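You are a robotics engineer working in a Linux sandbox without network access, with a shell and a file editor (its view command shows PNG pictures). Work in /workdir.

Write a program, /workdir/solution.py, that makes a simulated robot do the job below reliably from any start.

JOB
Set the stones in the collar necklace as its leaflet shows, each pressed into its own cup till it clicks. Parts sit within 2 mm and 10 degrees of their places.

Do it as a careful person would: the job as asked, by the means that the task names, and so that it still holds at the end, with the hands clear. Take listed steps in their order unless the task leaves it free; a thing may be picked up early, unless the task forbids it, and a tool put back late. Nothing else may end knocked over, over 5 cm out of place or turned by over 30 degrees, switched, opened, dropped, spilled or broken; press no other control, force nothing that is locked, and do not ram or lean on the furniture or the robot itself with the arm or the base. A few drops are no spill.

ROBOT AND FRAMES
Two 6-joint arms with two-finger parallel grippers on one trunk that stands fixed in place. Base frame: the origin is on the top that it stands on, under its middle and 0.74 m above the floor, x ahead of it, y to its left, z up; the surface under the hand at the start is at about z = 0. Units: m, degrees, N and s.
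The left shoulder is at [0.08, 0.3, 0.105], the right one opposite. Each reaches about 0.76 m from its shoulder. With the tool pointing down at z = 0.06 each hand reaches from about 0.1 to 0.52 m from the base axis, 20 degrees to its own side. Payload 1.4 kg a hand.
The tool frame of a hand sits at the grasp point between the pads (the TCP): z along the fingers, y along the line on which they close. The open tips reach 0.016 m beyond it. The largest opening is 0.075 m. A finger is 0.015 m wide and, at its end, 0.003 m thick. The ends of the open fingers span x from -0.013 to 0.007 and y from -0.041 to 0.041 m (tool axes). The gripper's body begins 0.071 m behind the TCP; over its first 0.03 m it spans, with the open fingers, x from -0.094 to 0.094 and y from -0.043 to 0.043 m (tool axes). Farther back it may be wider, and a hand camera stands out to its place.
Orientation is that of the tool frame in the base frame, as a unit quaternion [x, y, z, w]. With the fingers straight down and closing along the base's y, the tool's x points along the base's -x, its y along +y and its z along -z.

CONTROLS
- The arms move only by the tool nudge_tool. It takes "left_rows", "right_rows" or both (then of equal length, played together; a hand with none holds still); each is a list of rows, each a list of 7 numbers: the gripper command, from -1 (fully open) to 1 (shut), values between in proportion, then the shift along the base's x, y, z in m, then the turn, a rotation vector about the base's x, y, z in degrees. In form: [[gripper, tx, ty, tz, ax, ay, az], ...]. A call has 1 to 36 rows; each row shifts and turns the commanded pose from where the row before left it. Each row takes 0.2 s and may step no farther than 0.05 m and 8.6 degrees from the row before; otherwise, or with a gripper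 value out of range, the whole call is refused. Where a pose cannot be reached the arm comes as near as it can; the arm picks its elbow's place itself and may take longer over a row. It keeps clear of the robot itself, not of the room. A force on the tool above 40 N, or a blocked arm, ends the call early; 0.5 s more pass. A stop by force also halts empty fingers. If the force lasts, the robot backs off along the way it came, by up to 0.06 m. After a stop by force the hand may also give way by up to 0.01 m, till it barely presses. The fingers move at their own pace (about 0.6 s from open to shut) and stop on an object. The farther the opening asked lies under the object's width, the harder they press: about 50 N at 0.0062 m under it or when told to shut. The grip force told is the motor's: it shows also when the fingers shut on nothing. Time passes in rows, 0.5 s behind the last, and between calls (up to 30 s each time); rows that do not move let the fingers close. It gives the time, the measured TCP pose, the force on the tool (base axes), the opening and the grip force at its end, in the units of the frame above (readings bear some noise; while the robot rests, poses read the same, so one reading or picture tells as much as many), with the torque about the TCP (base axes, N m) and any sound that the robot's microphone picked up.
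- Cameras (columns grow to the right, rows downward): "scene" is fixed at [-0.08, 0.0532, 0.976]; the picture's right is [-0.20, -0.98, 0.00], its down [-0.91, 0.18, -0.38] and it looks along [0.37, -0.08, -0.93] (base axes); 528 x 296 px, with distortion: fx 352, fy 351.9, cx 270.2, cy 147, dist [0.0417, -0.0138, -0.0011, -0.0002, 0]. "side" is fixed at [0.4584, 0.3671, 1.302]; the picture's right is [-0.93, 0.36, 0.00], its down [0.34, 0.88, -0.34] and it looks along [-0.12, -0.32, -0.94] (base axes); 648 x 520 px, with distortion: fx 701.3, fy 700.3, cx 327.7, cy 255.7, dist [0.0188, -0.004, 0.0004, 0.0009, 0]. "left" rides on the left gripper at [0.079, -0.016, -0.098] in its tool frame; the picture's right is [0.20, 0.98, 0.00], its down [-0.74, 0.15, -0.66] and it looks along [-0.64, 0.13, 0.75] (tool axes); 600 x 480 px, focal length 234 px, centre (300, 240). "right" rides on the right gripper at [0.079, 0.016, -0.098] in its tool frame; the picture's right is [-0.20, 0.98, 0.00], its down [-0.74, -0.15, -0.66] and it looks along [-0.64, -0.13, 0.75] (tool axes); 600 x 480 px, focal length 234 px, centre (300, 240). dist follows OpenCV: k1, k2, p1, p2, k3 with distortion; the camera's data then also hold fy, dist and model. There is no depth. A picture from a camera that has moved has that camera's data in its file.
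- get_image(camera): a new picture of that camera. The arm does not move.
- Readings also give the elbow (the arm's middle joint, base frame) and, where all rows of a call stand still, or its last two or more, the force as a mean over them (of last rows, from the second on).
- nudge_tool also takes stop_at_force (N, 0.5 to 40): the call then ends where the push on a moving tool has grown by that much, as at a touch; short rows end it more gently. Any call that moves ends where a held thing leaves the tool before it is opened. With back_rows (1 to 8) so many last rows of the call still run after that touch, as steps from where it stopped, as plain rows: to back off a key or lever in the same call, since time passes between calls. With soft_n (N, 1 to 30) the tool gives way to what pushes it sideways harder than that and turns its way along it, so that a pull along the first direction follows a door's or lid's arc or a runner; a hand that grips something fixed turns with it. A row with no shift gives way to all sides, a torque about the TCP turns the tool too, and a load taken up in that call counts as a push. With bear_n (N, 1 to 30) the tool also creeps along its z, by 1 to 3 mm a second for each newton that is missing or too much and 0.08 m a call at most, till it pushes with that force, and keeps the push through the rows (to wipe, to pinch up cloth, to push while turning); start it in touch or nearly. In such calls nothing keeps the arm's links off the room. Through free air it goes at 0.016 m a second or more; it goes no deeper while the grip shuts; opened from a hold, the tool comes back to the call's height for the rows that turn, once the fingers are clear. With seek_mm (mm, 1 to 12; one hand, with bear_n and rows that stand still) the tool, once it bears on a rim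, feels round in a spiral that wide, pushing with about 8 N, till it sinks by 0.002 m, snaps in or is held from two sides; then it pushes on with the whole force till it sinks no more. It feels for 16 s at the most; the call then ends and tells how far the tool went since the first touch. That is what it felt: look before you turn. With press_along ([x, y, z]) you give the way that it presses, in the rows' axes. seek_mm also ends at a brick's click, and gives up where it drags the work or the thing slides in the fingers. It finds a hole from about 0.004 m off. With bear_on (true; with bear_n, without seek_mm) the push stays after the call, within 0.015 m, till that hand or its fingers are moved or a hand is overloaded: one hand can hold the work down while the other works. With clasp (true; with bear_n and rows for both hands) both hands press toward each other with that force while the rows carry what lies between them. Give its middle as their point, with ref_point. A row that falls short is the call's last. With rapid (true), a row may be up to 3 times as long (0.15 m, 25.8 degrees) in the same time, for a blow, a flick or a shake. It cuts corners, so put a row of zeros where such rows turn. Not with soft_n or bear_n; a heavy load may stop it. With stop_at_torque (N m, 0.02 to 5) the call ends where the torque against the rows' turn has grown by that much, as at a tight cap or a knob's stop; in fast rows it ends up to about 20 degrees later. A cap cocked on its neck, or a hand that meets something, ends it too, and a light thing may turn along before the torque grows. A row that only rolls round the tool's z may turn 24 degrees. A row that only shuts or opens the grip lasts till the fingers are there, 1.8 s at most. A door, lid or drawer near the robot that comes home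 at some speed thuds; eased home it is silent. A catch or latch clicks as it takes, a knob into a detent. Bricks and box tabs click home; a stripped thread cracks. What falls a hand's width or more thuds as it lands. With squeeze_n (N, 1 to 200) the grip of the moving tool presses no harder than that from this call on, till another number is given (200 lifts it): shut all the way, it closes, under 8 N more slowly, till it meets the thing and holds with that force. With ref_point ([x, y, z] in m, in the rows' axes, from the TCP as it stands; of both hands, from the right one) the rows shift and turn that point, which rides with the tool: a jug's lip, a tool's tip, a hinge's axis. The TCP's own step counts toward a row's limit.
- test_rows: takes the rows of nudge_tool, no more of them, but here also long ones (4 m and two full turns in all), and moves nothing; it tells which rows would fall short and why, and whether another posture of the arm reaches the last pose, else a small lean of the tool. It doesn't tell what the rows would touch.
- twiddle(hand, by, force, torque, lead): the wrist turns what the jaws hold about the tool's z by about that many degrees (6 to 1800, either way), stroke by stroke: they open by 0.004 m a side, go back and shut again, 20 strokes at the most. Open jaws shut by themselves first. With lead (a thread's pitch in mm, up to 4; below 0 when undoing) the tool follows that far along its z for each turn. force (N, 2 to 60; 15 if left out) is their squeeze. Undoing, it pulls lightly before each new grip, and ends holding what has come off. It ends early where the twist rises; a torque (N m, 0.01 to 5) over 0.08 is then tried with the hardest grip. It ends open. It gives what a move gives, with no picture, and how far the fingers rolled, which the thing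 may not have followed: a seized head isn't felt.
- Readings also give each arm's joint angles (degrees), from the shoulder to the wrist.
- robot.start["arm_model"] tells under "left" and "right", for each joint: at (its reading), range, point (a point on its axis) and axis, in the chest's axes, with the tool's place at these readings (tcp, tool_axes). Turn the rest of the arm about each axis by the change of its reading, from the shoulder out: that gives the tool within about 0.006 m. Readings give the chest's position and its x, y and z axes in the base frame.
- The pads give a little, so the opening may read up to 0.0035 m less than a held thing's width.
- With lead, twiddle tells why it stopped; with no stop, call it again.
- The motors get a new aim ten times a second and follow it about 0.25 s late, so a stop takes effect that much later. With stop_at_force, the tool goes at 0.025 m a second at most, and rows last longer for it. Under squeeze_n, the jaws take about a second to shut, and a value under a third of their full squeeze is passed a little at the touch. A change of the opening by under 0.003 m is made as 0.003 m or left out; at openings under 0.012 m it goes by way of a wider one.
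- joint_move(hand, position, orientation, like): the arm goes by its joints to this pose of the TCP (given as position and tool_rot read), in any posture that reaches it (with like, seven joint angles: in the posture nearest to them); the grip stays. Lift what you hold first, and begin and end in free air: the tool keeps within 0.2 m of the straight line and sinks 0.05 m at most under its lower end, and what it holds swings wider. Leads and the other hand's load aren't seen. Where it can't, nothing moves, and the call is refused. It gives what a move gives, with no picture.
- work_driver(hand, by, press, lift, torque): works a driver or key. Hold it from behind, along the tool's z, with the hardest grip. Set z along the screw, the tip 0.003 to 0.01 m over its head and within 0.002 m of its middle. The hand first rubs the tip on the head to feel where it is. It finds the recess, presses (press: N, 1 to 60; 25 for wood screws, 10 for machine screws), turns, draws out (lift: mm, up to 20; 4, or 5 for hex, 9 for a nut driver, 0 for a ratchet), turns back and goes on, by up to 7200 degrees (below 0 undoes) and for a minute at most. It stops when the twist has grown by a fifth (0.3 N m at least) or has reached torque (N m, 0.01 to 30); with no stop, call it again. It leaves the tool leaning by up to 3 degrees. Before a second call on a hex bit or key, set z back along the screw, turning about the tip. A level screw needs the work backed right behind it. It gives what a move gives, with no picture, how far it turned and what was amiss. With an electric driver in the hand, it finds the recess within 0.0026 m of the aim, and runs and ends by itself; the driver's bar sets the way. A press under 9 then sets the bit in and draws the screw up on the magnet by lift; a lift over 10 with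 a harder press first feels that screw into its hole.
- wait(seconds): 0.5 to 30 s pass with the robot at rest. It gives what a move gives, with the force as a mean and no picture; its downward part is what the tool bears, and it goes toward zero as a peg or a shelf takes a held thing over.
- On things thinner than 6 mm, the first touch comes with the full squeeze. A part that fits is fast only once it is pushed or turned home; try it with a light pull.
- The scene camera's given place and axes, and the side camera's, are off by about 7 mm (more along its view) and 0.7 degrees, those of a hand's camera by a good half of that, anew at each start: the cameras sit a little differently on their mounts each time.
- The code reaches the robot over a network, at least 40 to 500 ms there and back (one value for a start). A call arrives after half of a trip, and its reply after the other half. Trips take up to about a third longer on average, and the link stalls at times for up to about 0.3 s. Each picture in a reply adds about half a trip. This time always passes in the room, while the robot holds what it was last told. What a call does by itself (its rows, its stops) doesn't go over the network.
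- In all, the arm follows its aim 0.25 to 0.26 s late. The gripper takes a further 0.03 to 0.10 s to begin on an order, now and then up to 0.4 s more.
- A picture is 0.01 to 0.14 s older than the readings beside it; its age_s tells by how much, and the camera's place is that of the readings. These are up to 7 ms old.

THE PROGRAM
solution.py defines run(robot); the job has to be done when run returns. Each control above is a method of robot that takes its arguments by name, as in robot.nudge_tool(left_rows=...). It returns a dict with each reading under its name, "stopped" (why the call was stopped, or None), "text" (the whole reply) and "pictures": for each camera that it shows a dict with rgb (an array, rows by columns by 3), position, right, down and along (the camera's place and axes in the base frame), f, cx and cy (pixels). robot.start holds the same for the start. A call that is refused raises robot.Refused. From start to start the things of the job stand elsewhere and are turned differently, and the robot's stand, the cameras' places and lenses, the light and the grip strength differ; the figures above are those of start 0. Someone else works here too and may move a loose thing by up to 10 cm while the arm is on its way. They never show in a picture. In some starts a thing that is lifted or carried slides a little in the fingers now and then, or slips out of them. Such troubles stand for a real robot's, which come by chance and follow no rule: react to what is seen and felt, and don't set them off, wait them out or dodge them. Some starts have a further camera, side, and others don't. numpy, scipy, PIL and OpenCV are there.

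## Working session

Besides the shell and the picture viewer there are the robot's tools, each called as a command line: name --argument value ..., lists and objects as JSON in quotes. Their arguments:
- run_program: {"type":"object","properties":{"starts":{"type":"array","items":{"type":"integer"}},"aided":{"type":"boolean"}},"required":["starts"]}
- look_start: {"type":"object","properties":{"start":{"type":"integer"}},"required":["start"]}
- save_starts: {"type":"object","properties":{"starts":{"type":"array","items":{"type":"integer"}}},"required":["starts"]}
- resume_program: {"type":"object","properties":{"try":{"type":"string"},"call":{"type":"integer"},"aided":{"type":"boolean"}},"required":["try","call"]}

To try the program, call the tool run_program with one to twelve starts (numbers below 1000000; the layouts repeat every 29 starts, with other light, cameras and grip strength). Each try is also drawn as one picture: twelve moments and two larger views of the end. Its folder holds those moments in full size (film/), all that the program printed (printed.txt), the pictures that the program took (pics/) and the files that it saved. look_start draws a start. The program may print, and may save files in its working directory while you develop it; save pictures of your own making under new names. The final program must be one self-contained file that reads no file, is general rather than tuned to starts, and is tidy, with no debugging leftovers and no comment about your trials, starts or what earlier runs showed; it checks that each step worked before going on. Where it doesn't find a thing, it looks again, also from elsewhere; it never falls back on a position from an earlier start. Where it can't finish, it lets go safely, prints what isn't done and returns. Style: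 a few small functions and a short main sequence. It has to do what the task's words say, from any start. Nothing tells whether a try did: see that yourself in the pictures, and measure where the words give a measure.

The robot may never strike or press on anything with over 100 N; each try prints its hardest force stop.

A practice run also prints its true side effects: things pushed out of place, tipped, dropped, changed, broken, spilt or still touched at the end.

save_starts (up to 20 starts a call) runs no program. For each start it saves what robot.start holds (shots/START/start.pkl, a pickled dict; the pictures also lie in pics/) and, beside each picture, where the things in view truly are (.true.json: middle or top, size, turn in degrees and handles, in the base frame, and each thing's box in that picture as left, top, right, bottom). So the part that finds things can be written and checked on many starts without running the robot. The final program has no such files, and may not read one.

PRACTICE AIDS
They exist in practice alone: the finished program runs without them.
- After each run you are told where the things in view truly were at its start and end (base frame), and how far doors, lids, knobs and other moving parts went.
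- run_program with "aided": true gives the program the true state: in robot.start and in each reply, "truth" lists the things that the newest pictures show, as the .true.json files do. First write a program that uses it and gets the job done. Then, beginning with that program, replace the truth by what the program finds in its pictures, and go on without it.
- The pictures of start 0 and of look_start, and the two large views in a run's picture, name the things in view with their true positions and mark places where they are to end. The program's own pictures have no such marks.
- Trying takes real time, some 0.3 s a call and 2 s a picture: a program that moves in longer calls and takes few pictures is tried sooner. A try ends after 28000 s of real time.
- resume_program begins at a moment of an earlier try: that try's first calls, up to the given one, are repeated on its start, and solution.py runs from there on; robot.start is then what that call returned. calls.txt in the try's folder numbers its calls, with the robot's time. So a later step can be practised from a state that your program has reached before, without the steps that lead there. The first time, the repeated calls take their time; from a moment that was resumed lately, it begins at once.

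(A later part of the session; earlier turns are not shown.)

```bash
cd /workdir && cat hand.py
```

```text
from survey import *

# ---------------------------------------------------------------- a hand

STICTION = np.radians([0.2, 0.7, 0.6, 0.4, 0.5, 0.4])
TUCKED = np.radians([0, 0, 90, 80, 90, 0])
PARKED = np.radians([-45, -15, 100, 80, 90, 0])
WIDEST = 0.075
RANDOM = np.random.default_rng(0)


class View:
    """A hand camera's picture with the poses that go with it."""

    def __init__(self, rgb, tool, mount, hidden, agreeing):
        self.light, self.tint = tints(rgb)
        self.white = np.percentile(self.light[::4, ::4], 90)
        self.tool, self.camera, self.hidden, self.agreeing = tool, tool @ mount, hidden, agreeing
        self.doubt = 0.5 + 1.2 * np.exp(-agreeing / 50)      # pixels


class Hand:
    def __init__(self, robot, side, board, stones):
        self.robot, self.side, self.reply, self.stones = robot, side, robot.start, stones
        self.chain = Chain(robot.start, side)
        self.aim = self.q = self.chain.first
        self.opening, self.snaps = WIDEST, 0
        self.held = None      # a stone whose pose is in the tool frame
        self.forget(board)

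    def forget(self, board):
        """Begins to learn anew where the hand is, from the board's rough pose."""
        start = self.robot.start
        mount = inv(read_pose(start, self.side)) @ picture_pose(start['pictures'][self.side])
        self.calibration, self.knows_fingers = Calibration(self.chain, board, mount), False

    def learn_fingers(self):
        """Finds the camera's place on the hand, from the fingers against the table."""
        for heading in (22, 50, -10, 80):
            if not self.knows_fingers and self.travel(self.around_foot(0.2, 68, 0.09, heading, -5)):
                seen = []
                for opening in (0.03, WIDEST):
                    self.set_opening(opening)
                    seen.append(self.calibration.see_fingers(self.picture().mean(2, dtype=np.float32), self.width()))
                self.knows_fingers = all(seen)

    def listen(self, reply):
        self.snaps += any(sound in str(reply.get('heard')) for sound in ('snap', 'click'))
        return reply

    def call(self, name, **arguments):
        self.reply = self.listen(getattr(self.robot, name)(**arguments))
        self.q = self.chain.solve(read_pose(self.reply, self.side))

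    def width(self):
        return self.reply[self.side + '_grip_width']

    def holding(self):
        """Whether fingers told to shut have stopped on something."""
        return self.width() > 10 * MM

    def pose(self, q=None):
        return self.calibration.tool(self.q if q is None else q, self.calibration.x)

    def joints(self, target):
        return self.calibration.joints(target)

    def board(self):
        return inv(self.calibration.base(self.calibration.x))

    def collar(self):
        return self.calibration.collar(self.calibration.x)

    def reach(self, place):
        return length((place - apply(inv(self.board()), self.chain.points[0]))[..., :2])

    def clearance(self, points, but=None):
        """How far each point is from all that is known, but for one stone."""
        if len(points) > 500 and points.ndim > 2:
            return np.concatenate([self.clearance(part, but) for part in np.array_split(points, 2)])
        distances = np.minimum(ground_distance(points, RIM_Z), fixture_distance(points, self.board()))
        low = points[..., 2] < 0.07
        for stone in self.stones:
            if stone is not but:
                distances[low] = np.minimum(distances[low], post_distance(points[low], *stone.post()))
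        return distances

    def room(self, poses):
        """The room to spare around the hand and its load at each of these poses."""
        load = self.held.corners()[::3] if self.held else HAND[:0]
        skin = np.r_[HAND + max(self.opening, self.width()) * HAND_SPREAD, load]
        return (self.clearance(apply(poses, skin)) - np.r_[HAND_ROOM, [2 * MM] * len(load)]).min(-1)

    def effort(self, poses, openings, but=None):
        """How awkward it is to work at each pose, for want of room or of joint travel; endless where it can't be."""
        q, effort = self.joints(poses), np.full(len(poses), np.inf)
        margin = np.minimum(self.chain.margin(q), self.chain.margin(self.joints(moved(poses, 0.03 * UP))))
        fit = margin > 2.5
        points = apply(poses[fit], HAND + np.broadcast_to(openings, len(poses))[fit, None, None] * HAND_SPREAD)
        room = (self.clearance(points, but) - HAND_ROOM).min(-1)
        shoulder = apply(inv(self.board()), self.chain.links(q[fit])[1][:, 1])
        crowding = np.exp((0.05 - length((points - shoulder[:, None])[..., :2]).min(-1)) / 0.01)
        stretch = np.exp((q[fit, 2] - np.radians(25)) / -0.3)
        effort[fit] = np.where(room > 0, 4 * np.exp(-room / (2 * MM)) + 4 * np.exp(-margin[fit] / 8)
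                               + 8 * crowding + 4 * stretch, np.inf)
        return effort

    def rows(self, path, rest=0):
        poses = self.chain.pose(np.array([self.aim, *path]))
        steps = [gap(b, a) for a, b in zip(poses, poses[1:])] + [np.zeros(6)] * rest
        grip = float(np.clip(1 - 2 * self.opening / WIDEST, -1, 1))
        return [[grip, *step[:3].tolist(), *np.degrees(step[3:]).tolist()] for step in steps]

    def play(self, path, rest=0, **options):
        """Runs through joint postures, a row each. Tells whether all of them ran."""
        rows = self.rows(path, rest)
        for k in range(0, len(rows), 36):
            self.call('nudge_tool', **{self.side + '_rows': rows[k:k + 36]}, **options)
            if self.reply['stopped']:
                self.aim = self.q
                return False
        self.aim = path[-1] if len(path) else self.aim
        return True

    def anchor(self):
        """In free air, brings the robot's command back in step with the aim, after stops and pushes."""
        pose = self.chain.pose(self.aim)
        try:
            self.call('joint_move', hand=self.side, position=pose[:3, 3].tolist(), like=self.reply[self.side + '_joint angles'],
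                      orientation=Rotation.from_matrix(pose[:3, :3]).as_quat().tolist())
        except self.robot.Refused:
            self.aim = self.q

    def press(self):
        """Presses down, harder and harder, till something clicks; then eases off."""
        snaps = self.snaps
        for force in (10, 16, 23, 30):
            if self.snaps > snaps or not self.play([], rest=12, bear_n=force, press_along=[0, 0, -1]):
                break
        self.play([], rest=18, bear_n=1, press_along=[0, 0, -1])
        self.aim = self.q

    def allowed(self, path):
        """Whether the robot finds this path clear of itself."""
        tcp = self.chain.pose(np.array(path))[:, :3, 3]
        if length((tcp[:, None] - ARM_FEET)[..., :2]).min() > 0.26 and length(tcp[:, :2]).min() > 0.2:
            return True
        rows = self.rows([path[k] for k in np.unique(np.linspace(0, len(path) - 1, 36).astype(int))])
        return 'fall short' not in self.robot.test_rows(**{self.side + '_rows': rows})['text']

    def between(self, a, b, step=0.03):
        """Postures evenly spaced from a to b."""
        poses = self.chain.pose(np.linspace(a, b, 7))
        steps = np.array([gap(p, o) for o, p in zip(poses, poses[1:])])
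        count = 6 * max(length(steps[:, :3]).max() / step, np.degrees(length(steps[:, 3:]).max()) / 7.5)
        return list(np.linspace(a, b, int(count) + 2)[1:])

    def route(self, q, beyond=()):
        """Postures that lead to q through free air, or None. The postures beyond have to be allowed too."""
        if self.chain.margin(np.array([q, *beyond])).min() < 1:
            return None
        spare = min(self.room(self.pose(np.array([self.aim, q]))).min(), 0.012) - 2 * MM
        for share in (0, 0.1, 0.2, 0.35, 0.6, 1):
            stops = [end + share * (TUCKED - end) * [0, 1, 1, 1, 1, 0] for end in (self.aim, q)]
            stops = [self.aim, *stops, q] if share else stops
            path = sum((self.between(a, b) for a, b in zip(stops, stops[1:])), [])
            if self.room(self.pose(np.array(path))).min() > spare and self.allowed([*path, *beyond]):
                return path
        return None

    def travel(self, target):
        """Goes to a pose in free air. Tells whether it got there."""
        path = self.route(self.joints(target)) if self.room(target) > 0 else None
        return path is not None and self.play(path, rest=3)

    def choose(self, targets, ways_in, costs):
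        """The cheapest target that has a route to where its way in begins: its index and that route."""
        postures, costs = self.joints(targets), costs + RANDOM.uniform(0, 0.5, len(costs))
        for _ in range(20):
            if not np.isfinite(costs).any():
                break
            k = np.argmin(costs)
            path = self.route(self.joints(moved(targets[k], -ways_in[k])), [postures[k]])
            if path is not None:
                return k, path
            costs[length(postures - postures[k]) < 0.2] = np.inf
        return None, None

    def line(self, target, step=8 * MM):
        """Postures along the straight way to a pose nearby, as far as they can be reached."""
        start = self.pose(self.aim)
        way = gap(target, start)
        shares = np.linspace(0, 1, int(max(length(way[:3]) / step, length(way[3:]) / 0.1)) + 2)[1:, None]
        path = self.joints(moved(start, shares * way[:3], shares * way[3:]))
        return list(path[np.cumprod(self.chain.margin(path) > 0.3) > 0])

    def shift(self, by, rest=0):
        return self.play(self.line(moved(self.pose(self.aim), by)), rest)

    def shiver(self, path, sizes):
        """The path with a swing about it: as that dies, the sticking joints end near the middle of their friction."""
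        levers = self.chain.slopes(path[-1]) * STICTION[:, None] * [1, 1, 2]
        signs = min(((1, 1, a, b, c, 1) for a in (1, -1) for b in (1, -1) for c in (1, -1)),
                    key=lambda s: length(s @ levers))
        low, high = self.chain.limits.T
        return [np.clip(q + STICTION * signs * size * (-1) ** k, low + 0.01, high - 0.01)
                for k, (q, size) in enumerate(zip(path, sizes))]

    def ease_to(self, target):
        path = [self.aim, *self.line(target)]
        return self.play(path[1:-1] + self.shiver(path[-1:] * 15, np.linspace(2.2, 0, 15)), rest=1)

    def settle(self, target, tolerance, tries=5):
        """Comes to rest at a pose nearby, checked by eye. Gives the last view, or None where it was stopped."""
        goal = target
        for gain in (0.8, 0.6, 0.5, 0.4, 0.4)[:tries]:
            if not self.ease_to(goal):
                return None
            view = self.look()
            error = gap(target, view.tool)
            if length(error[:3] / tolerance) < 1:
                break
            goal = moved(goal, gain * error[:3], 0.5 * gain * error[3:])
        return view

    def picture(self):
        picture = self.listen(self.robot.get_image(camera=self.side))['pictures'][self.side]
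        self.q = self.chain.solve(picture_pose(picture) @ inv(self.calibration.nominal_mount))
        return picture['rgb']

    def look(self, touching=False):
        rgb, c = self.picture(), self.calibration
        hidden = hand_mask(c.mount(c.x), self.width())
        solids = [stone.corners() for stone in self.stones]
        solids += [apply(self.pose(), self.held.corners())] if self.held else []
        camera = c.camera(self.q, c.x)
        solids = [solid for solid in solids if apply(inv(camera), solid)[:, 2].min() > 0.02]
        x, agreeing = c.see_kit(rgb.mean(2, dtype=np.float32), hidden | covered(camera, solids, 3), self.q, touching)
        return View(rgb, c.tool(self.q, x), c.mount(x), hidden, agreeing)

    def look_around(self, place, count, earlier=()):
        """Close views of a place from different sides."""
        offset, yaw, tilt = combinations(range(7), np.arange(0, 360, 24), [-30, -5, 15, 32])
        poses = pointing(place + at_height(0.045 * (offset > 0)[:, None] * circle(60 * offset), 0.045), yaw, tilt)
        mount, postures = self.calibration.mount(self.calibration.x), self.joints(poses)
        sights, self.opening = (poses @ mount)[:, :3, 3] - place, WIDEST
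        shown = in_view(hand_mask(mount, self.opening, 30), project(poses @ mount, [place])[:, 0], 50)
        usable = shown & (self.chain.margin(postures) > 3)
        usable[usable] = self.room(poses[usable]) > 6 * MM
        views = []
        for _ in range(25):
            if len(views) == count or not usable.any():
                break
            novelty = np.min([angle(sights, view.camera[:3, 3] - place) for view in [*earlier, *views]]
                             + [np.full(len(poses), 60)], 0)
            worth = novelty - 300 * length(sights) - 0.12 * np.degrees(np.abs(postures - self.aim).max(1))
            k = np.argmax(np.where(usable, worth, -np.inf))
            if self.travel(poses[k]):
                views.append(self.look())
            usable &= length(postures - postures[k]) > 0.4
        return views

    def around_foot(self, reach, bearing, height, heading, tilt):
        """A pose given from the arm's foot, with angles counted toward the other arm."""
        inward = -1 if self.side == 'left' else 1
        place = np.r_[self.chain.points[0, :2] + reach * circle(inward * bearing), height]
        return inv(self.board()) @ pointing(place, inward * (bearing + heading), tilt)

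    def set_opening(self, opening, rest=4):
        self.opening = opening
        return self.play([], rest)

    def park(self):
        path = self.route(PARKED) if np.abs(self.aim - PARKED).max() > 0.01 else []
        return path is not None and self.play(path)
```

```bash
cd /workdir && cat job.py
```

```text
from hand import *
import copy

# ---------------------------------------------------------------- ways to hold a stone

TIP = FINGER[0, 0, 2]
GAP = 4 * MM           # between an open finger and the stone
LOOSE_Z = 14.3 * MM    # a stone's base in its cup before it is pressed home
# Directions in the stone's plane along which the fingers can close, and how unsure each is.
CLOSINGS = dict(round=dict.fromkeys(range(0, 180, 15), 0),
                square={**dict.fromkeys(range(0, 180, 15), 16), 30: 10, 60: 10, 120: 10, 150: 10, 45: 0, 135: 0},
                oval={**dict.fromkeys(range(0, 180, 15), 14), 75: 8, 105: 8, 0: 5, 90: 0},
                drop={**dict.fromkeys(range(60, 121, 15), 1), 90: 0, 45: 6, 135: 6, 30: 11, 150: 11})
NARROWEST = dict(round=16 * MM, square=17 * MM, oval=21.5 * MM, drop=18.6 * MM)
SYMMETRY = dict(round=15, square=90, oval=180, drop=360)
TILT_COST = [0, 20, 35, 50, 90, 105, 115, 180], [0, 3, 10, 26, 30, 36, 48, 60]      # a stone rights itself from up to 40 degrees
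SPOTS = np.c_[tuple(combinations(np.arange(-0.1, 0.09, 0.02), np.r_[-0.22:-0.12:0.02, 0.14:0.23:0.02], [MAT_Z]))]


def grasps(stone):
    """Tool poses in the stone's frame that grip it from above, its width in each, and how unsure each is."""
    up, found = stone.pose[2, :3], []
    spin = np.degrees(np.arctan2(up[1], up[0])) * (stone.cut == 'round')
    closings = [(np.r_[circle(a + spin), 0], UP, 5.4 * MM * UP, flaw) for a, flaw in CLOSINGS[stone.cut].items()]
    for across, along, centre, flaw in closings + [(UP, np.array([1, 0, 0]), MIDDLE[stone.cut], 14)]:
        extent = (SHAPE[stone.cut] - centre) @ across
        centre = centre + across * (extent.max() + extent.min()) / 2
        side, turn, aside, depth = combinations([1, -1], np.arange(0, 360, 5), [-3, 0, 3], [-1.7, -0.8, 0.5, 2, 4, 6])
        y, z = side[:, None] * across, circle(turn) @ [along, np.cross(along, across)]
        holds = frame(np.stack([np.cross(y, z), y, z], -1), centre) @ frame(p=np.c_[aside, 0 * side, depth] * MM - TIP * UP)
        x, _, z = apply(inv(holds), centre + np.linspace(-5, 5, 21)[:, None] * MM * along).T - TIP * UP[:, None, None]
        touched = (np.clip(np.min([-z, 6.2 * MM - x, x + 5.4 * MM - 0.89 * z], 0) / MM, 0, 1)).sum(0) / 2      # mm
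        good = (touched > 2.8) & (holds[:, :3, 2] @ up < -0.6) & ((depth >= 2) | (along is UP))
        found.append((holds[good], np.full(good.sum(), np.ptp(extent)),
                      flaw + 5 * np.exp((2.8 - touched[good]) / 1.5) + 0.1 * np.abs(aside[good])))
    return [np.concatenate(part) for part in zip(*found)]


def rightings(cut, holds, openings):
    """Ways to set a held stone down nearer upright: for each hold, tool poses over level ground and their costs."""
    axis = holds[:, 2, :3]
    amounts = np.minimum(np.arange(0, 61, 2.5), angle(axis, -UP)[:, None])
    turns = rot(np.radians(amounts)[..., None] * unit(np.cross(axis, -UP))[:, None])
    poses = pointing(np.zeros(3), np.zeros(())) @ frame(turns)
    stones, up = poses @ inv(holds)[:, None], np.swapaxes(poses[..., 2, :3], 1, 2)
    lowest = (SHAPE[cut] @ np.swapaxes(stones[..., 2, :3], 1, 2)).min(1) + stones[..., 2, 3]
    skin = (HAND + openings[:, None, None] * HAND_SPREAD) @ up - HAND_ROOM[:, None]
    height = np.maximum(-lowest, 1.2 * MM - skin.min(1))
    middle, fall = turned(stones[..., :3, :3], MIDDLE[cut]) + stones[..., :3, 3], (height + lowest) / MM
    costs = np.interp(angle(stones[..., :3, 2], UP), *TILT_COST) + 0.8 * (height + middle[..., 2]) / MM + 0.03 * amounts
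    return moved(poses, middle * [-1, -1, 0] + height[..., None] * UP), np.where(fall < 6, costs, np.inf)


def slant_cost(poses):
    return (angle(poses[..., :3, 2], -UP) / 15) ** 2


class Cup:
    def __init__(self, colour, distance, bearing):
        self.colour, self.place, self.stone = colour, np.r_[cup_place(distance, bearing), PLATE_Z], None
        self.seats = frame(spun(np.arange(0, 360, SYMMETRY[CUT[colour]])), self.place)

    def effort(self, hand, holds, openings, above=0.0):
        """For each hold and each seat, how awkward it is to put the stone in."""
        poses = moved((hand.collar() @ self.seats @ holds[:, None]).reshape(-1, 4, 4), above * UP)
        costs = hand.effort(poses, np.repeat(openings, len(self.seats))) + 2 * slant_cost(poses)
        return costs.reshape(-1, len(self.seats))


# ---------------------------------------------------------------- handling one stone

def inspect(hand, stone):
    """Finds the stone's pose from close by. Tells whether it is there; None where the hand gets no view of it."""
    views = []
    for count in (3, 2):
        views += hand.look_around(stone.middle(), count, views)
        if not views:
            return None
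        pose, score, lead = fit_stone(stone.colour, stone.middle(), views, 12 * MM)
        if lead > 0.05 and score > 0.35:
            break
    if score < (0.28 if stone.colour in HUE else 0.32) or colour_match(stone.colour, pose, views) < 0.3:
        return False
    stone.pose = pose
    return True


def still_there(stone, view):
    """Tells whether the view shows the stone where it should be, and takes up a small difference."""
    view = copy.copy(view)
    view.doubt = 0.3
    poses, scores = align(stone.colour, stone.pose[None], [view], ([1.5 * MM, 1.5 * MM, 0.3 * MM], 0.01))
    if scores[0] < 0.15 or colour_match(stone.colour, poses[0], [view]) < 0.25:
        return False
    stone.pose = poses[0]
    return True


def rate_grasps(hand, stone, cup):
    """The holds open to this hand, the stone's width in each, and their costs with what has to follow."""
    holds, widths, flaws = grasps(stone)
    targets, openings = stone.pose @ holds, widths + 2 * GAP
    costs = flaws + hand.effort(targets, openings, stone) + 0.3 * slant_cost(targets) + 8 * np.abs(targets[:, 2, 1])
    best = np.argsort(costs)[:min(np.isfinite(costs).sum(), 3000)]
    onward = 20 + np.minimum(rightings(stone.cut, holds[best], openings[best])[1].min(1), 200)
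    if cup and stone.tilt() < 10:
        over_rim = apply(holds[best], FINGER[0])[..., 2].min(1) > RIM_Z - PLATE_Z + 1.5 * MM
        some = np.flatnonzero((flaws[best] < 8) & over_rim)[:2400 // len(cup.seats)]
        hand.stones.remove(stone)
        onward[some] = np.minimum(onward[some], cup.effort(hand, holds[best[some]], openings[best[some]]).min(1))
        hand.stones.append(stone)
    return holds[best], widths[best], costs[best] + onward


def plan_grasp(hand, stone, cup, daring):
    """A good hold that the hand can get to, the stone's width there and the route; or None. Daring widens the choice."""
    holds, widths, costs = rate_grasps(hand, stone, cup)
    targets, hand.opening = stone.pose @ holds, NARROWEST[stone.cut] + 2 * GAP
    k, path = hand.choose(targets, 0.03 * targets[:, :3, 2], costs + daring * np.sin(holds[:, :3, 1] @ RANDOM.normal(0, 2, 3)))
    return None if path is None else (holds[k], widths[k], path)


def pick(hand, stone, hold, width, path):
    """Grips the stone and lifts it. Tells whether the hand has it."""
    hand.opening = width + 2 * GAP
    if not hand.play(path, rest=3) or not still_there(stone, hand.look()):
        return False
    view = hand.settle(stone.pose @ hold, np.array([1.5, 1.5, 1.1]) * MM)
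    if view and hand.set_opening(0, rest=5) and hand.holding() and hand.width() < width + 2 * MM:
        hand.held = Stone(stone.colour, inv(hold))
        hand.held.pose[:3, 3] += (apply(inv(view.tool), stone.middle()) - hand.held.middle()) * [1, 0, 1]
        hand.stones.remove(stone)
        hand.shift(0.035 * UP, rest=3)
        return True
    hand.set_opening(width + 2 * GAP)
    hand.shift(-0.035 * hand.pose()[:3, 2])
    return False


def check_hold(hand, view):
    """Finds how the stone lies between the fingers, where it may have slid. Tells whether it is still there."""
    held, view = hand.held, copy.copy(view)
    view.doubt = 0.2
    across = unit(np.cross(view.camera[:3, 3] - apply(view.tool, held.middle()), view.tool[:3, 1]))
    slides = np.array([0, -2, 2, -4, 4]) * MM
    spread = np.array([1, 0.3, 0.6]) * MM, [0.015, 0.02, 0.015 if held.cut in ('round', 'square') else 0.04]
    poses, scores = align(held.colour, moved(view.tool @ held.pose, slides[:, None] * across), [view], spread, view.tool[:3, :3])
    held.pose = inv(view.tool) @ poses[np.argmax(scores - 15 * np.abs(slides))]
    return hand.holding()


def let_go(hand):
    """Opens the fingers a little and draws them back. Gives the stone as it was let go."""
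    stone, hand.held = hand.held, None
    stone.pose = hand.pose() @ stone.pose
    hand.set_opening(hand.width() + 2 * GAP + MM)
    hand.shift(-0.02 * hand.pose()[:3, 2] + 0.015 * UP, rest=2)
    hand.stones.append(stone)
    return stone


def put_down(hand, hands):
    """Sets the held stone on a free spot that is handy for the hands, as upright as it can. Tells whether it had it still."""
    check_hold(hand, hand.look())
    opening = hand.width() + 2 * GAP + MM
    poses, costs = (part[0] for part in rightings(hand.held.cut, inv(hand.held.pose)[None], np.array([opening])))
    free = np.min([length((SPOTS - stone.middle())[:, :2]) for stone in hand.stones] + [np.ones(len(SPOTS))], 0)
    worth = (8 * np.exp((0.03 - free) / 0.015) + 10 * length(SPOTS - hand.pose()[:3, 3]) + 1e3 * (free < 0.028)
             + sum(((one.reach(SPOTS) - 0.3) / 0.06) ** 2 for one in hands))
    ways = np.unique(np.minimum(costs, 500).round(2), return_index=True)[1][:16:2]
    spot, way, yaw = combinations(np.argsort(worth)[:12], ways, np.arange(0, 360, 20))
    targets = frame(spun(yaw), SPOTS[spot] + MM * UP) @ poses[way]
    costs = hand.effort(targets, opening) + worth[spot] + np.minimum(costs[way], 500)
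    k, path = hand.choose(targets, np.broadcast_to(-0.03 * UP, (len(targets), 3)), costs)
    if path is not None and hand.play(path):
        hand.settle(targets[k], np.array([4, 4, 1.2]) * MM, tries=2)
    elif hand.holding():
        hand.shift(-min(hand.clearance(apply(hand.pose(), hand.held.corners())).min(), hand.room(hand.pose()) + MM) * UP, rest=3)
    return hand.holding() and bool(let_go(hand))


def touch_down(hand):
    """Lowers the hand till the stone bears lightly on what is under it. Gives the view from there."""
    path = np.linspace(hand.aim, hand.joints(moved(hand.pose(hand.aim), -16 * MM * UP)), 15)[[*range(15), 14, 14, 14, 14]]
    hand.play(hand.shiver(path, np.r_[[1.2] * 15, 0.9, 0.6, 0.3, 0]), rest=1)
    return hand.look(touching=True)


def insert(hand, cup):
    """Lowers the held stone into its cup and presses it home. Tells whether it clicked."""
    hold, opening, snaps = inv(hand.held.pose), hand.width() + 2 * GAP, hand.snaps
    costs = cup.effort(hand, hold[None], [opening], MM)[0]
    k, path = hand.choose(hand.collar() @ cup.seats @ hold, np.tile(-0.025 * UP, (len(costs), 1)),
                          np.where(costs < 30, costs, np.inf))
    if path is None or not hand.play(path, rest=3):
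        return False
    for attempt in range(3):
        view = hand.look()
        if not check_hold(hand, view) or view.agreeing < 60:
            break
        hold = inv(hand.held.pose)
        if np.isinf(cup.effort(hand, hold[None], [opening], 2 * MM)[0, k]):
            break
        above = moved(hand.collar() @ cup.seats[k] @ hold, 6.3 * MM * UP)
        if not hand.settle(above, np.array([0.7, 0.7, 2]) * MM) or not hand.holding():
            break
        view = touch_down(hand)
        height, sight = (view.tool @ hand.held.pose)[2, 3], view.camera[:3, 3] - cup.place
        if height < (LOOSE_Z + RIM_Z) / 2 + (0.4 + 0.7 * attempt) * MM:
            hand.press()
        else:      # it stands on the rim, which tells how far off along the line of sight it is
            hand.held.pose[:3, 3] += 0.7 * (RIM_Z - height) / sight[2] * sight @ view.tool[:3, :3]
        if hand.snaps > snaps:
            return True
        hand.play(hand.line(moved(above, 0.02 * UP)), rest=3)
        hand.anchor()
    return False


def seat(hand, cup):
    """Sets the held stone in the cup and lets go of it. Tells whether that worked."""
    if not insert(hand, cup):
        return False
    cup.stone, seats = let_go(hand), hand.collar() @ cup.seats
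    cup.stone.pose = seats[np.argmin(angle(seats[:, :3, 0], cup.stone.pose[:3, 0]))]
    hand.anchor()
    return True


# ---------------------------------------------------------------- the job

SURVEY = np.array([(0.3, 48, 0.1, 90, -25), (0.41, 40, 0.09, 90, -15), (0.4, 15, 0.09, 90, -15), (0.28, 22, 0.1, 90, -25),
                   (0.27, -5, 0.11, 90, -25), (0.3, 10, 0.11, -90, -25), (0.3, 40, 0.1, -90, -25), (0.25, 68, 0.1, -90, -25)])
OVER_COLLAR = np.array([(-0.05, 0.04, 0.1, -60, 10), (0, 0.03, 0.08, 10, 15), (-0.02, 0, 0.08, -110, 25), (-0.03, 0, 0.1, -70, 15)])
TIME_LIMIT = 3600      # s


class Stuck(Exception):
    pass


class Job:
    def __init__(self, robot):
        self.robot, self.stones, self.doubted, self.surveys = robot, [], [], 0
        board = find_board(list(robot.start['pictures'].values()))
        self.hands = [Hand(robot, side, board, self.stones) for side in ('left', 'right')]
        self.steps = [[Cup(*cup) for cup in step] for step in LEAFLET]
        self.cups = sum(self.steps, [])

    def use(self, hand):
        """Readies an arm for work and clears the other out of its way. Tells whether that worked."""
        hand.anchor()
        return all(other.park() for other in self.hands if other is not hand)

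    def calibrate(self, hand):
        """Teaches the hand where it truly is, from its fingers and the collar. Gives its views of the collar."""
        side = 1 if hand.side == 'left' else -1
        for again in range(4):
            if again and hand.park():
                fixed = [camera for camera in ('scene', 'side') if camera in self.robot.start['pictures']]
                hand.forget(find_board([self.robot.get_image(camera=camera)['pictures'][camera] for camera in fixed]))
            hand.learn_fingers()
            hand.opening = WIDEST
            poses = OVER_COLLAR * [1, side, 1, side, 1] + again * RANDOM.uniform(-1, 1, OVER_COLLAR.shape) * [0.01, 0.01, 0, 9, 2]
            views = [hand.look() for pose in poses if hand.travel(pointing(pose[:3], *pose[3:]))]
            if hand.knows_fingers and sum(view.agreeing > 100 for view in views) >= 2:
                return views
        raise Stuck('the collar is not to be found')

    def survey(self):
        """Looks over the table with both hands, each time from other places, and lists the loose stones anew."""
        views = []
        for hand in self.hands:
            self.use(hand)
            views += self.calibrate(hand)
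            for pose in SURVEY + bool(self.surveys) * RANDOM.uniform(-1, 1, SURVEY.shape) * [0.02, 8, 0, 20, 4]:
                views += [hand.look()] if hand.travel(hand.around_foot(*pose)) else []
        self.surveys += 1
        self.stones[:] = [cup.stone for cup in self.cups if cup.stone]
        for colour in sorted(CUT, key='white'.__eq__):
            count = sum(cup.colour == colour and not cup.stone for cup in self.cups)
            taken = [stone.middle() for stone in self.stones]
            self.stones += find_stones(colour, count, views, hand.board(), taken, self.doubted) if count else []

    def next_stone(self, cup):
        """A loose stone that lies in the cup's way, else the nearest one for it, else None."""
        loose = [stone for stone in self.stones if all(stone is not other.stone for other in self.cups)]
        wanted = [stone for stone in loose if stone.colour == cup.colour or length((stone.middle() - cup.place)[:2]) < 0.04]
        return min(wanted, key=lambda stone: length(stone.middle() - cup.place), default=None)

    def hands_for(self, stone, cup):
        """The hands that reach the stone, the better first."""
        hands = [hand for hand in self.hands if hand.reach(stone.middle()) < 0.66]
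        return sorted(hands, key=lambda hand: rate_grasps(hand, stone, cup)[2].min(initial=500) + 10 * hand.reach(stone.middle()))

    def advance(self, stone, cup, daring):
        """Sets the stone in the cup, or else lays it down to be gripped anew. Tells whether it is known where it is."""
        goal = cup if stone.colour == cup.colour else None
        for hand in self.hands_for(stone, goal)[::-1 if daring % 3 == 2 else 1]:
            there = inspect(hand, stone) if self.use(hand) else None
            if there is False:
                self.doubted.append(stone.middle())
                return False
            plan = there and plan_grasp(hand, stone, goal, daring)
            if plan and not pick(hand, stone, *plan):
                self.doubted.append(stone.middle())
                return True
            if plan:
                as_planned = goal and stone.tilt() < 10 and abs(plan[1] - 1.5 * MM - hand.width()) < 1.5 * MM
                next_hand = min(self.hands, key=lambda other: other.reach(cup.place))
                kept = as_planned and seat(hand, cup) or hand.holding() and put_down(hand, [hand, next_hand])
                hand.held = None
                return kept
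        return True

    def fill(self, cup, attempts):
        """Works at a cup till its stone has clicked in."""
        for attempt in attempts:
            if cup.stone:
                break
            if max(hand.reply['time_s'] for hand in self.hands) > TIME_LIMIT:
                raise Stuck('it is taking too long')
            stone = self.next_stone(cup)
            known = stone and self.advance(stone, cup, max(attempt - 3, 0))
            if not cup.stone and (not known or attempt % 6 == 5):
                self.survey()

    def do_step(self, cups):
        """Fills the cups of one of the leaflet's steps, coming back to those that gave trouble."""
        for attempts in (range(7), range(7, 14), range(14, 21)):
            for cup in cups:
                self.fill(cup, attempts)
        if not all(cup.stone for cup in cups):
            raise Stuck('a stone of this step could not be set')

    def finish(self):
        """Takes the hands clear and reports what is left undone."""
        for hand in self.hands:
            if hand.held:
                put_down(hand, [hand])
            hand.park()
        for cup in self.cups:
            if not cup.stone:
                print(f'Not done: the {cup.colour} stone for the cup at {(cup.place[:2] / MM).round()} mm on the board.')


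def run(robot):
    job = Job(robot)
    try:
        job.survey()
        for cups in job.steps:
            job.do_step(cups)
    except (Stuck, robot.Refused) as trouble:
        print('Stopped:', trouble)
    job.finish()
```

```bash
cd /workdir && cat stones.py survey.py
```

```text
from core import *
from scipy.linalg import block_diag

# ---------------------------------------------------------------- stones

HUE = dict(red=-35, pink=-57, purple=-117, blue=-164, teal=152, green=91)
SPINS = dict(round=[0], square=[15, 45, 75], oval=range(0, 180, 30), drop=range(0, 360, 30))
COMPASS = circle(np.arange(0, 360, 10))
MIDDLE = {cut: np.array([2 * (cut == 'drop'), 0, 7]) * MM for cut in SPINS}


def shape(cut, dense=False):
    """Points on a stone, ring by ring from base to crown; the origin is where the cup's middle will be."""
    ring = girdle(cut)[0] * (0.98 if cut in ('oval', 'drop') else 1)
    if cut == 'square':
        ring = np.r_[ring[:dense * len(ring):2], 12 * MM * circle([0, 90, 180, 270])]
    if cut == 'drop':
        ring = np.r_[ring, [[18.8 * MM, 0]]]
    rings = [(1, 0), (1, 10.2), (0.64, 13.9)] if cut == 'square' else [(1, 0), (1, 10.8), (0.85, 12.8), (0.5, 14.2), (0.2, 14.9)]
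    rings += [(0.3, 0), (0.65, 0), (1, 3.5), (1, 7)] * dense
    return np.vstack([at_height(MIDDLE[cut][:2] + share * (ring - MIDDLE[cut][:2]), z * MM) for share, z in rings])


SHAPE, SKIN = ({cut: shape(cut, dense) for cut in SPINS} for dense in (False, True))


def tints(rgb):
    """Log brightness, and two colour axes with the picture's cast taken out."""
    r, g, b = cv2.split(np.log(cv2.GaussianBlur(rgb.astype(np.float32), (0, 0), 0.6) + 12))
    tint = cv2.merge([(r - b) * 0.707, (2 * g - r - b) * 0.408])
    some = tint[::6, ::6].reshape(-1, 2)
    some = some[some[:, 0] < np.percentile(some[:, 0], 30) + 0.15]
    return cv2.GaussianBlur(rgb.mean(2, dtype=np.float32), (0, 0), 0.5), tint - np.median(some, 0)


def outlines(cut, poses, camera, count=44):
    """Points evenly spaced along the outline that each pose would show, and their outward image normals."""
    corners = apply(poses, SHAPE[cut])
    pixels = project(camera, corners)
    order = np.argmax(pixels @ COMPASS.T, 1)[:, np.r_[:len(COMPASS), 0]]
    each = np.arange(len(poses))[:, None]
    corners, sides = corners[each, order], np.diff(pixels[each, order], axis=1)
    ends = np.cumsum(length(sides), 1)
    along = (np.arange(count) + 0.5) / count * ends[:, -1:]
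    k = (ends[:, None] < along[..., None]).sum(2)
    back = (ends[each, k] - along) / length(sides[each, k])
    points = corners[each, k + 1] + back[..., None] * (corners[each, k] - corners[each, k + 1])
    return points, unit(sides[each, k])[..., ::-1] * [1, -1]


def unhidden(view, points):
    """Which points neither the hand nor the board and collar hide."""
    sight = unit(view.camera[:3, 3] - points)
    clear = [ground_distance(points + t * MM * sight, RIM_Z) > -MM for t in (2, 5, 9, 14)]
    return np.all(clear, 0) & in_view(view.hidden, project(view.camera, points))


def layers(view, colour):
    """Brightness, and how much each pixel has of the colour."""
    tint = view.tint @ circle(HUE[colour]) if colour in HUE else -length(view.tint)
    return cv2.merge([view.light, tint.astype(np.float32)])


def edginess(fall, level, colour):
    """How much a fall in the layers looks like the stone's outline, from 0 to 1."""
    light, tint = np.abs(fall[..., 0]) / (level + 20), np.maximum(fall[..., 1], 0)
    if colour in HUE:
        return 0.5 * light / (light + 0.15) + 0.5 * tint / (tint + 0.07)
    return (light + tint) / (light + tint + 0.07)


def seek_outline(image, colour, pixels, normals, reach):
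    """How far along each normal the outline lies, and how plain it is."""
    t = np.arange(-reach - 1.25, reach + 1.26, 0.5)
    line = pixels[..., None, :] + t[:, None] * normals[..., None, :]
    beside = normals[..., None, ::-1] * [1, -1]
    profile = sum(sample(image, (line + k * beside).reshape(-1, len(t), 2)) for k in (-1, 0, 1)) / 3
    strength, t = edginess(profile[:, :-3] - profile[:, 3:], profile[..., :1].mean(1), colour), t[:-3] + 0.75
    peak = (strength[:, 1:-1] >= strength[:, :-2]) & (strength[:, 1:-1] >= strength[:, 2:])
    k, i = np.argmax(peak * strength[:, 1:-1] * (1 - 0.3 * (t[1:-1] / reach) ** 2), 1) + 1, np.arange(len(peak))
    a, b, c = strength[i, k - 1], strength[i, k], strength[i, k + 1]
    offset = t[k] + 0.5 * np.clip(0.5 * (a - c) / np.minimum(a - 2 * b + c, -1e-6), -0.5, 0.5)
    return offset.reshape(pixels.shape[:-1]), (b * peak[i, k - 1]).reshape(pixels.shape[:-1])


def resting(cut, poses):
    """The stone's points nearest the ground: their gaps to it, its normals there, and weights."""
    points = apply(poses, SKIN[cut])
    gaps = ground_distance(points)
    normals = np.stack([ground_distance(points + 1e-4 * e) - gaps for e in np.eye(3)], -1) / 1e-4
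    near = np.exp((gaps.min(1, keepdims=True) - gaps) / (0.5 * MM))
    return points, gaps, normals, near / near.sum(1, keepdims=True)


def align(colour, poses, views, spread, axes=np.eye(3), grounded=False):
    """Draws each pose onto the outlines in the views. Gives the poses and how well each then fits."""
    cut, images = CUT[colour], [layers(view, colour) for view in views]
    weight = block_diag(*[axes / np.square(part) @ axes.T for part in spread],
                        *[np.eye(2) / view.doubt ** 2 for view in views])
    x, middles = np.zeros((len(poses), len(weight))), apply(poses, [MIDDLE[cut]])

    def slopes(points, pull):
        J = np.zeros(points.shape[:2] + (len(weight),))
        J[..., :3], J[..., 3:6] = pull, np.cross(points - middles - x[:, None, :3], pull)
        return J

    for reach in (4, 3, 3, 2, 2, 1.5, 1.5, 1.5):
        now = frame(rot(x[:, 3:6]) @ poses[:, :3, :3], middles[:, 0] + x[:, :3]) @ frame(p=-MIDDLE[cut])
        found = []
        for k, (view, image) in enumerate(zip(views, images)):
            points, normals = outlines(cut, now, view.camera)
            shift = slice(6 + 2 * k, 8 + 2 * k)
            offset, strength = seek_outline(image, colour, project(view.camera, points) + x[:, None, shift], normals, reach)
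            J = slopes(points, -pixel_slopes(view.camera, points, normals)[..., :3] @ view.camera[:3, :3].T)
            J[..., shift] = normals
            found.append((offset, strength, unhidden(view, points), J))
        offset, strength, seen, J = (np.concatenate(part, 1) for part in zip(*found))
        fit = seen * strength / (1 + (offset / max(reach / 2.5, 0.7)) ** 2)
        points, gaps, normals, near = resting(cut, now)
        hold = grounded * near / (0.25 * MM) ** 2
        J, offset = np.concatenate([J, slopes(points, normals)], 1), np.c_[offset, -gaps]
        JW = np.swapaxes(J, 1, 2) * np.c_[3 * fit, hold][:, None]
        x += np.linalg.solve(JW @ J + weight, JW @ offset[..., None] - weight @ x[..., None])[..., 0]
    strain = dot(x @ weight, x) + grounded * (gaps.min(1) / (0.3 * MM)) ** 2
    return now, (fit.sum(1) - 0.2 * strain) / (seen.sum(1) + 10)


def ground_height(points):
    on_board = (np.abs(points[..., :2]) < BOARD_HALF).all(-1)
    return np.max([on_board * BOARD_Z, (length(points[..., :2] - PLATE_MIDDLE) < plate_radius(points)) * PLATE_Z,
                   (length(points[..., :2] - NECK) < DISC_RADIUS) * RIM_Z], 0)


def attitudes(cut):
    """Orientations that cover all the ways in which a stone can lie."""
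    found = []
    for tilt in np.linspace(0, 180, 9):
        flat = tilt in (0, 180)
        for spin in [0] if flat else SPINS[cut]:
            for yaw in range(0, dict(round=1, square=90, oval=180, drop=360)[cut] if flat else 360, 18):
                found.append([yaw, tilt, spin])
    return Rotation.from_euler('ZYZ', found, degrees=True).as_matrix()


def edge_maps(view, colour, centre, half):
    """For each compass direction, how much like the outline the surroundings of each pixel look."""
    image = layers(view, colour)
    grid = np.stack(np.meshgrid(*[np.arange(-half, half + 1)] * 2), -1) + centre
    level, maps = cv2.blur(sample(image, grid)[..., 0], (7, 7)), []
    for normal in COMPASS[::2]:
        fall = sample(image, grid - 0.75 * normal) - sample(image, grid + 0.75 * normal)
        along = sample(image, grid - 0.75 * normal[::-1] * [1, -1]) - sample(image, grid + 0.75 * normal[::-1] * [1, -1])
        strength = edginess(fall, level, colour) - 0.5 * edginess(np.abs(along), level, colour)
        maps.append(cv2.GaussianBlur(cv2.dilate(strength.astype(np.float32), np.ones((3, 3))), (0, 0), 0.8))
    return np.array(maps)


def likely_poses(colour, place, views, reach, count=16):
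    """The poses near a place whose outlines best meet the edges in the views."""
    cut, half = CUT[colour], 70
    poses = frame(attitudes(cut), place * [1, 1, 0]) @ frame(p=-MIDDLE[cut])
    heights = ground_height(place + at_height(0.016 * COMPASS, 0))
    heights = np.r_[heights, [RIM_Z + 2 * MM] * int(heights.max() > BOARD_Z)]
    poses[:, 2, 3] += heights.min() - apply(poses, SHAPE[cut])[..., 2].min(1)
    steps = np.arange(-reach, reach + MM, 1.5 * MM)
    shifts = np.stack(np.meshgrid(steps, steps, np.arange(0, np.ptp(heights) + MM, 2 * MM)), -1).reshape(-1, 3)
    score = np.zeros((len(poses), len(shifts)))
    for view in views:
        centre = project(view.camera, place)
        maps = edge_maps(view, colour, centre, half)
        points, normals = outlines(cut, poses, view.camera, 28)
        way = np.rint(np.degrees(np.arctan2(normals[..., 1], normals[..., 0])) / 20).astype(int) % len(maps)
        u, v = np.moveaxis(np.rint(project(view.camera, points) - centre).astype(int) + half, -1, 0)
        du, dv = np.rint(project(view.camera, place + shifts) - centre).astype(int).T
        index = np.ravel_multi_index((way, v, u), maps.shape, 'clip')
        for k, step in enumerate(dv * maps.shape[2] + du):
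            score[:, k] += maps.take(index + step, mode='clip').mean(1)
    tilts = np.rint(np.degrees(np.arccos(np.clip(poses[:, 2, 2], -1, 1))))
    rank = np.argsort(-score.max(1))
    best = np.unique(np.r_[rank[:count], rank[np.unique(tilts[rank], return_index=True)[1]]])
    return moved(poses[best], shifts[score[best].argmax(1)])


def fit_stone(colour, place, views, reach=6 * MM):
    """The pose in which a stone rests near a place, how well the views bear it out, and its lead on other attitudes."""
    cut, on_collar = CUT[colour], ground_height(place + at_height(0.01 * COMPASS, 0)).max() > BOARD_Z
    poses, scores = align(colour, likely_poses(colour, place, views, reach), views, (3 * MM, 0.25), grounded=not on_collar)
    best = poses[scores.argmax()]
    lead = scores.max() - scores[angle(poses[:, :3, 2], best[:3, 2]) > 25].max(initial=0)
    if not on_collar and angle(best[:3, 2], UP) < 12:      # it can only stand flat
        best = frame(rot(np.cross(best[:3, 2], UP)) @ best[:3, :3], np.r_[best[:2, 3], ground_height(apply(best, MIDDLE[cut]))])
        best = align(colour, best[None], views, ([3 * MM, 3 * MM, 0.2 * MM], [0.001, 0.001, 0.25]))[0][0]
    return best, scores.max(), lead


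def likeness(tint, colour):
    """How much pixels look like a stone of this colour, from 0 to 1."""
    if colour not in HUE:
        return np.clip((0.17 - length(tint)) / 0.06, 0, 1)
    along, across = tint @ circle(HUE[colour]), np.abs(tint @ circle(HUE[colour] + 90))
    least, most = dict(red=(0.45, 9), pink=(0.14, 0.52)).get(colour, (0.18, 9))
    return np.clip(np.minimum(np.minimum(along - least, most - along), 0.33 * along - across) / 0.05, 0, 1)


def colour_match(colour, pose, views):
    """The share of a stone in this pose that shows its colour."""
    shares = []
    for view in views:
        v, u = np.nonzero(covered(view.camera, [apply(pose, SHAPE[CUT[colour]])], 0) > view.hidden)
        shares += [likeness(view.tint[v, u], colour).mean()] if len(v) else []
    return np.median(shares or [0])


class Stone:
    def __init__(self, colour, pose):
        self.colour, self.cut, self.pose = colour, CUT[colour], pose

    def corners(self):
        return apply(self.pose, SHAPE[self.cut])

    def middle(self):
        return apply(self.pose, MIDDLE[self.cut])

    def tilt(self):
        return angle(self.pose[:3, 2], UP)

    def post(self):
        """The upright cylinder around it: middle, radius and top."""
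        middle, radius = cv2.minEnclosingCircle(np.float32(self.corners()[:, :2] / MM))
        return np.array(middle) * MM, (radius + 0.5) * MM, self.corners()[:, 2].max()
from stones import *

# ---------------------------------------------------------------- finding the stones

CELL = 2 * MM
AREA = np.stack(np.meshgrid(np.arange(-0.32, 0.2, CELL), np.arange(-0.5, 0.5, CELL), [0], indexing='ij'), -1)[:, :, 0]
AREA[..., 2] = ground_height(AREA) + 7.5 * MM


def short_edges(slope):
    """The slope across rows, but for long edges that go on to both sides, as the board's."""
    mean = np.abs(cv2.blur(slope, (13, 1)))
    return slope / (1 + (np.minimum(np.roll(mean, 14, 1), np.roll(mean, -14, 1)) / 0.03) ** 4)


def roundness(light):
    """How much of a stone-sized ring of edges surrounds each cell."""
    dx, dy = np.gradient(np.log(np.maximum(light, 0) + 0.1))
    dx, dy = short_edges(dx), short_edges(dy.T).T
    edges = (dx + 1j * dy) ** 2 / (dx ** 2 + dy ** 2 + 0.025 ** 2)
    offsets = (np.arange(-8, 9)[:, None] + 1j * np.arange(-8, 9)) * CELL
    ring = np.exp(-((np.abs(offsets) - 8 * MM) / (3 * MM)) ** 2)
    radial = ring * np.exp(2j * np.angle(offsets))
    around = cv2.filter2D(edges.real, -1, radial.real) + cv2.filter2D(edges.imag, -1, radial.imag)
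    straight = np.hypot(cv2.filter2D(edges.real, -1, ring), cv2.filter2D(edges.imag, -1, ring))
    return (around - 0.7 * straight) / ring.sum()


def evidence(colour, views):
    """A map of how much the views suggest a stone of this colour in each cell."""
    total, weights = np.zeros(AREA.shape[:2]), 0.05
    for view in views:
        local, pixels = apply(inv(view.camera), AREA), project(view.camera, AREA)
        seen = in_view(view.hidden, pixels) & (local[..., 2] > 0.03)
        weight = cv2.erode(np.uint8(seen), np.ones((9, 9))) * (0.25 / length(local)) ** 4
        light = sample(view.light, pixels) / view.white
        alike = likeness(sample(view.tint, pixels), colour) * (1 if colour in HUE else np.clip((light - 0.27) / 0.15, 0, 1))
        alike = cv2.GaussianBlur(alike, (0, 0), 2)
        total += weight * (alike if colour in HUE else 4 * alike * roundness(light))
        weights += weight
    return total / weights


def find_stones(colour, count, views, board, taken, doubted):
    """Up to so many stones of a colour that the views show, apart from the places taken; doubted places rank lower."""
    free = (fixture_distance(AREA, board) > 5 * MM) & (apply(board, AREA)[..., 0] > ARM_FEET[0, 0])
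    hints, found = evidence(colour, views) * free, []
    for place in taken:
        hints[length(AREA[..., :2] - place[:2]) < 15 * MM] = 0
    for _ in range(count + (1 if colour in HUE else 8)):
        cell = np.unravel_index(np.argmax(hints), hints.shape)
        place, hint = AREA[cell], hints[cell]
        hints[length(AREA[..., :2] - place[:2]) < 22 * MM] = 0
        near = [view for view in views if in_view(view.hidden, project(view.camera, place), 15)]
        near = sorted(near, key=lambda view: length(view.camera[:3, 3] - place))[:4]
        if hint > 0.15 and near:
            pose, score, _ = fit_stone(colour, place, near, 12 * MM)
            stone = Stone(colour, pose)
            if all(length((stone.middle() - other)[:2]) > 12 * MM for other in taken) and score > 0.25:
                doubts = sum(length((stone.middle() - other)[:2]) < 15 * MM for other in doubted)
                found.append((score + 0.2 * min(hint, 1) + 0.3 * colour_match(colour, pose, near) - 0.15 * doubts, stone))
                taken = [*taken, stone.middle()]
    return [stone for _, stone in sorted(found, key=lambda pair: -pair[0])[:count]]
```

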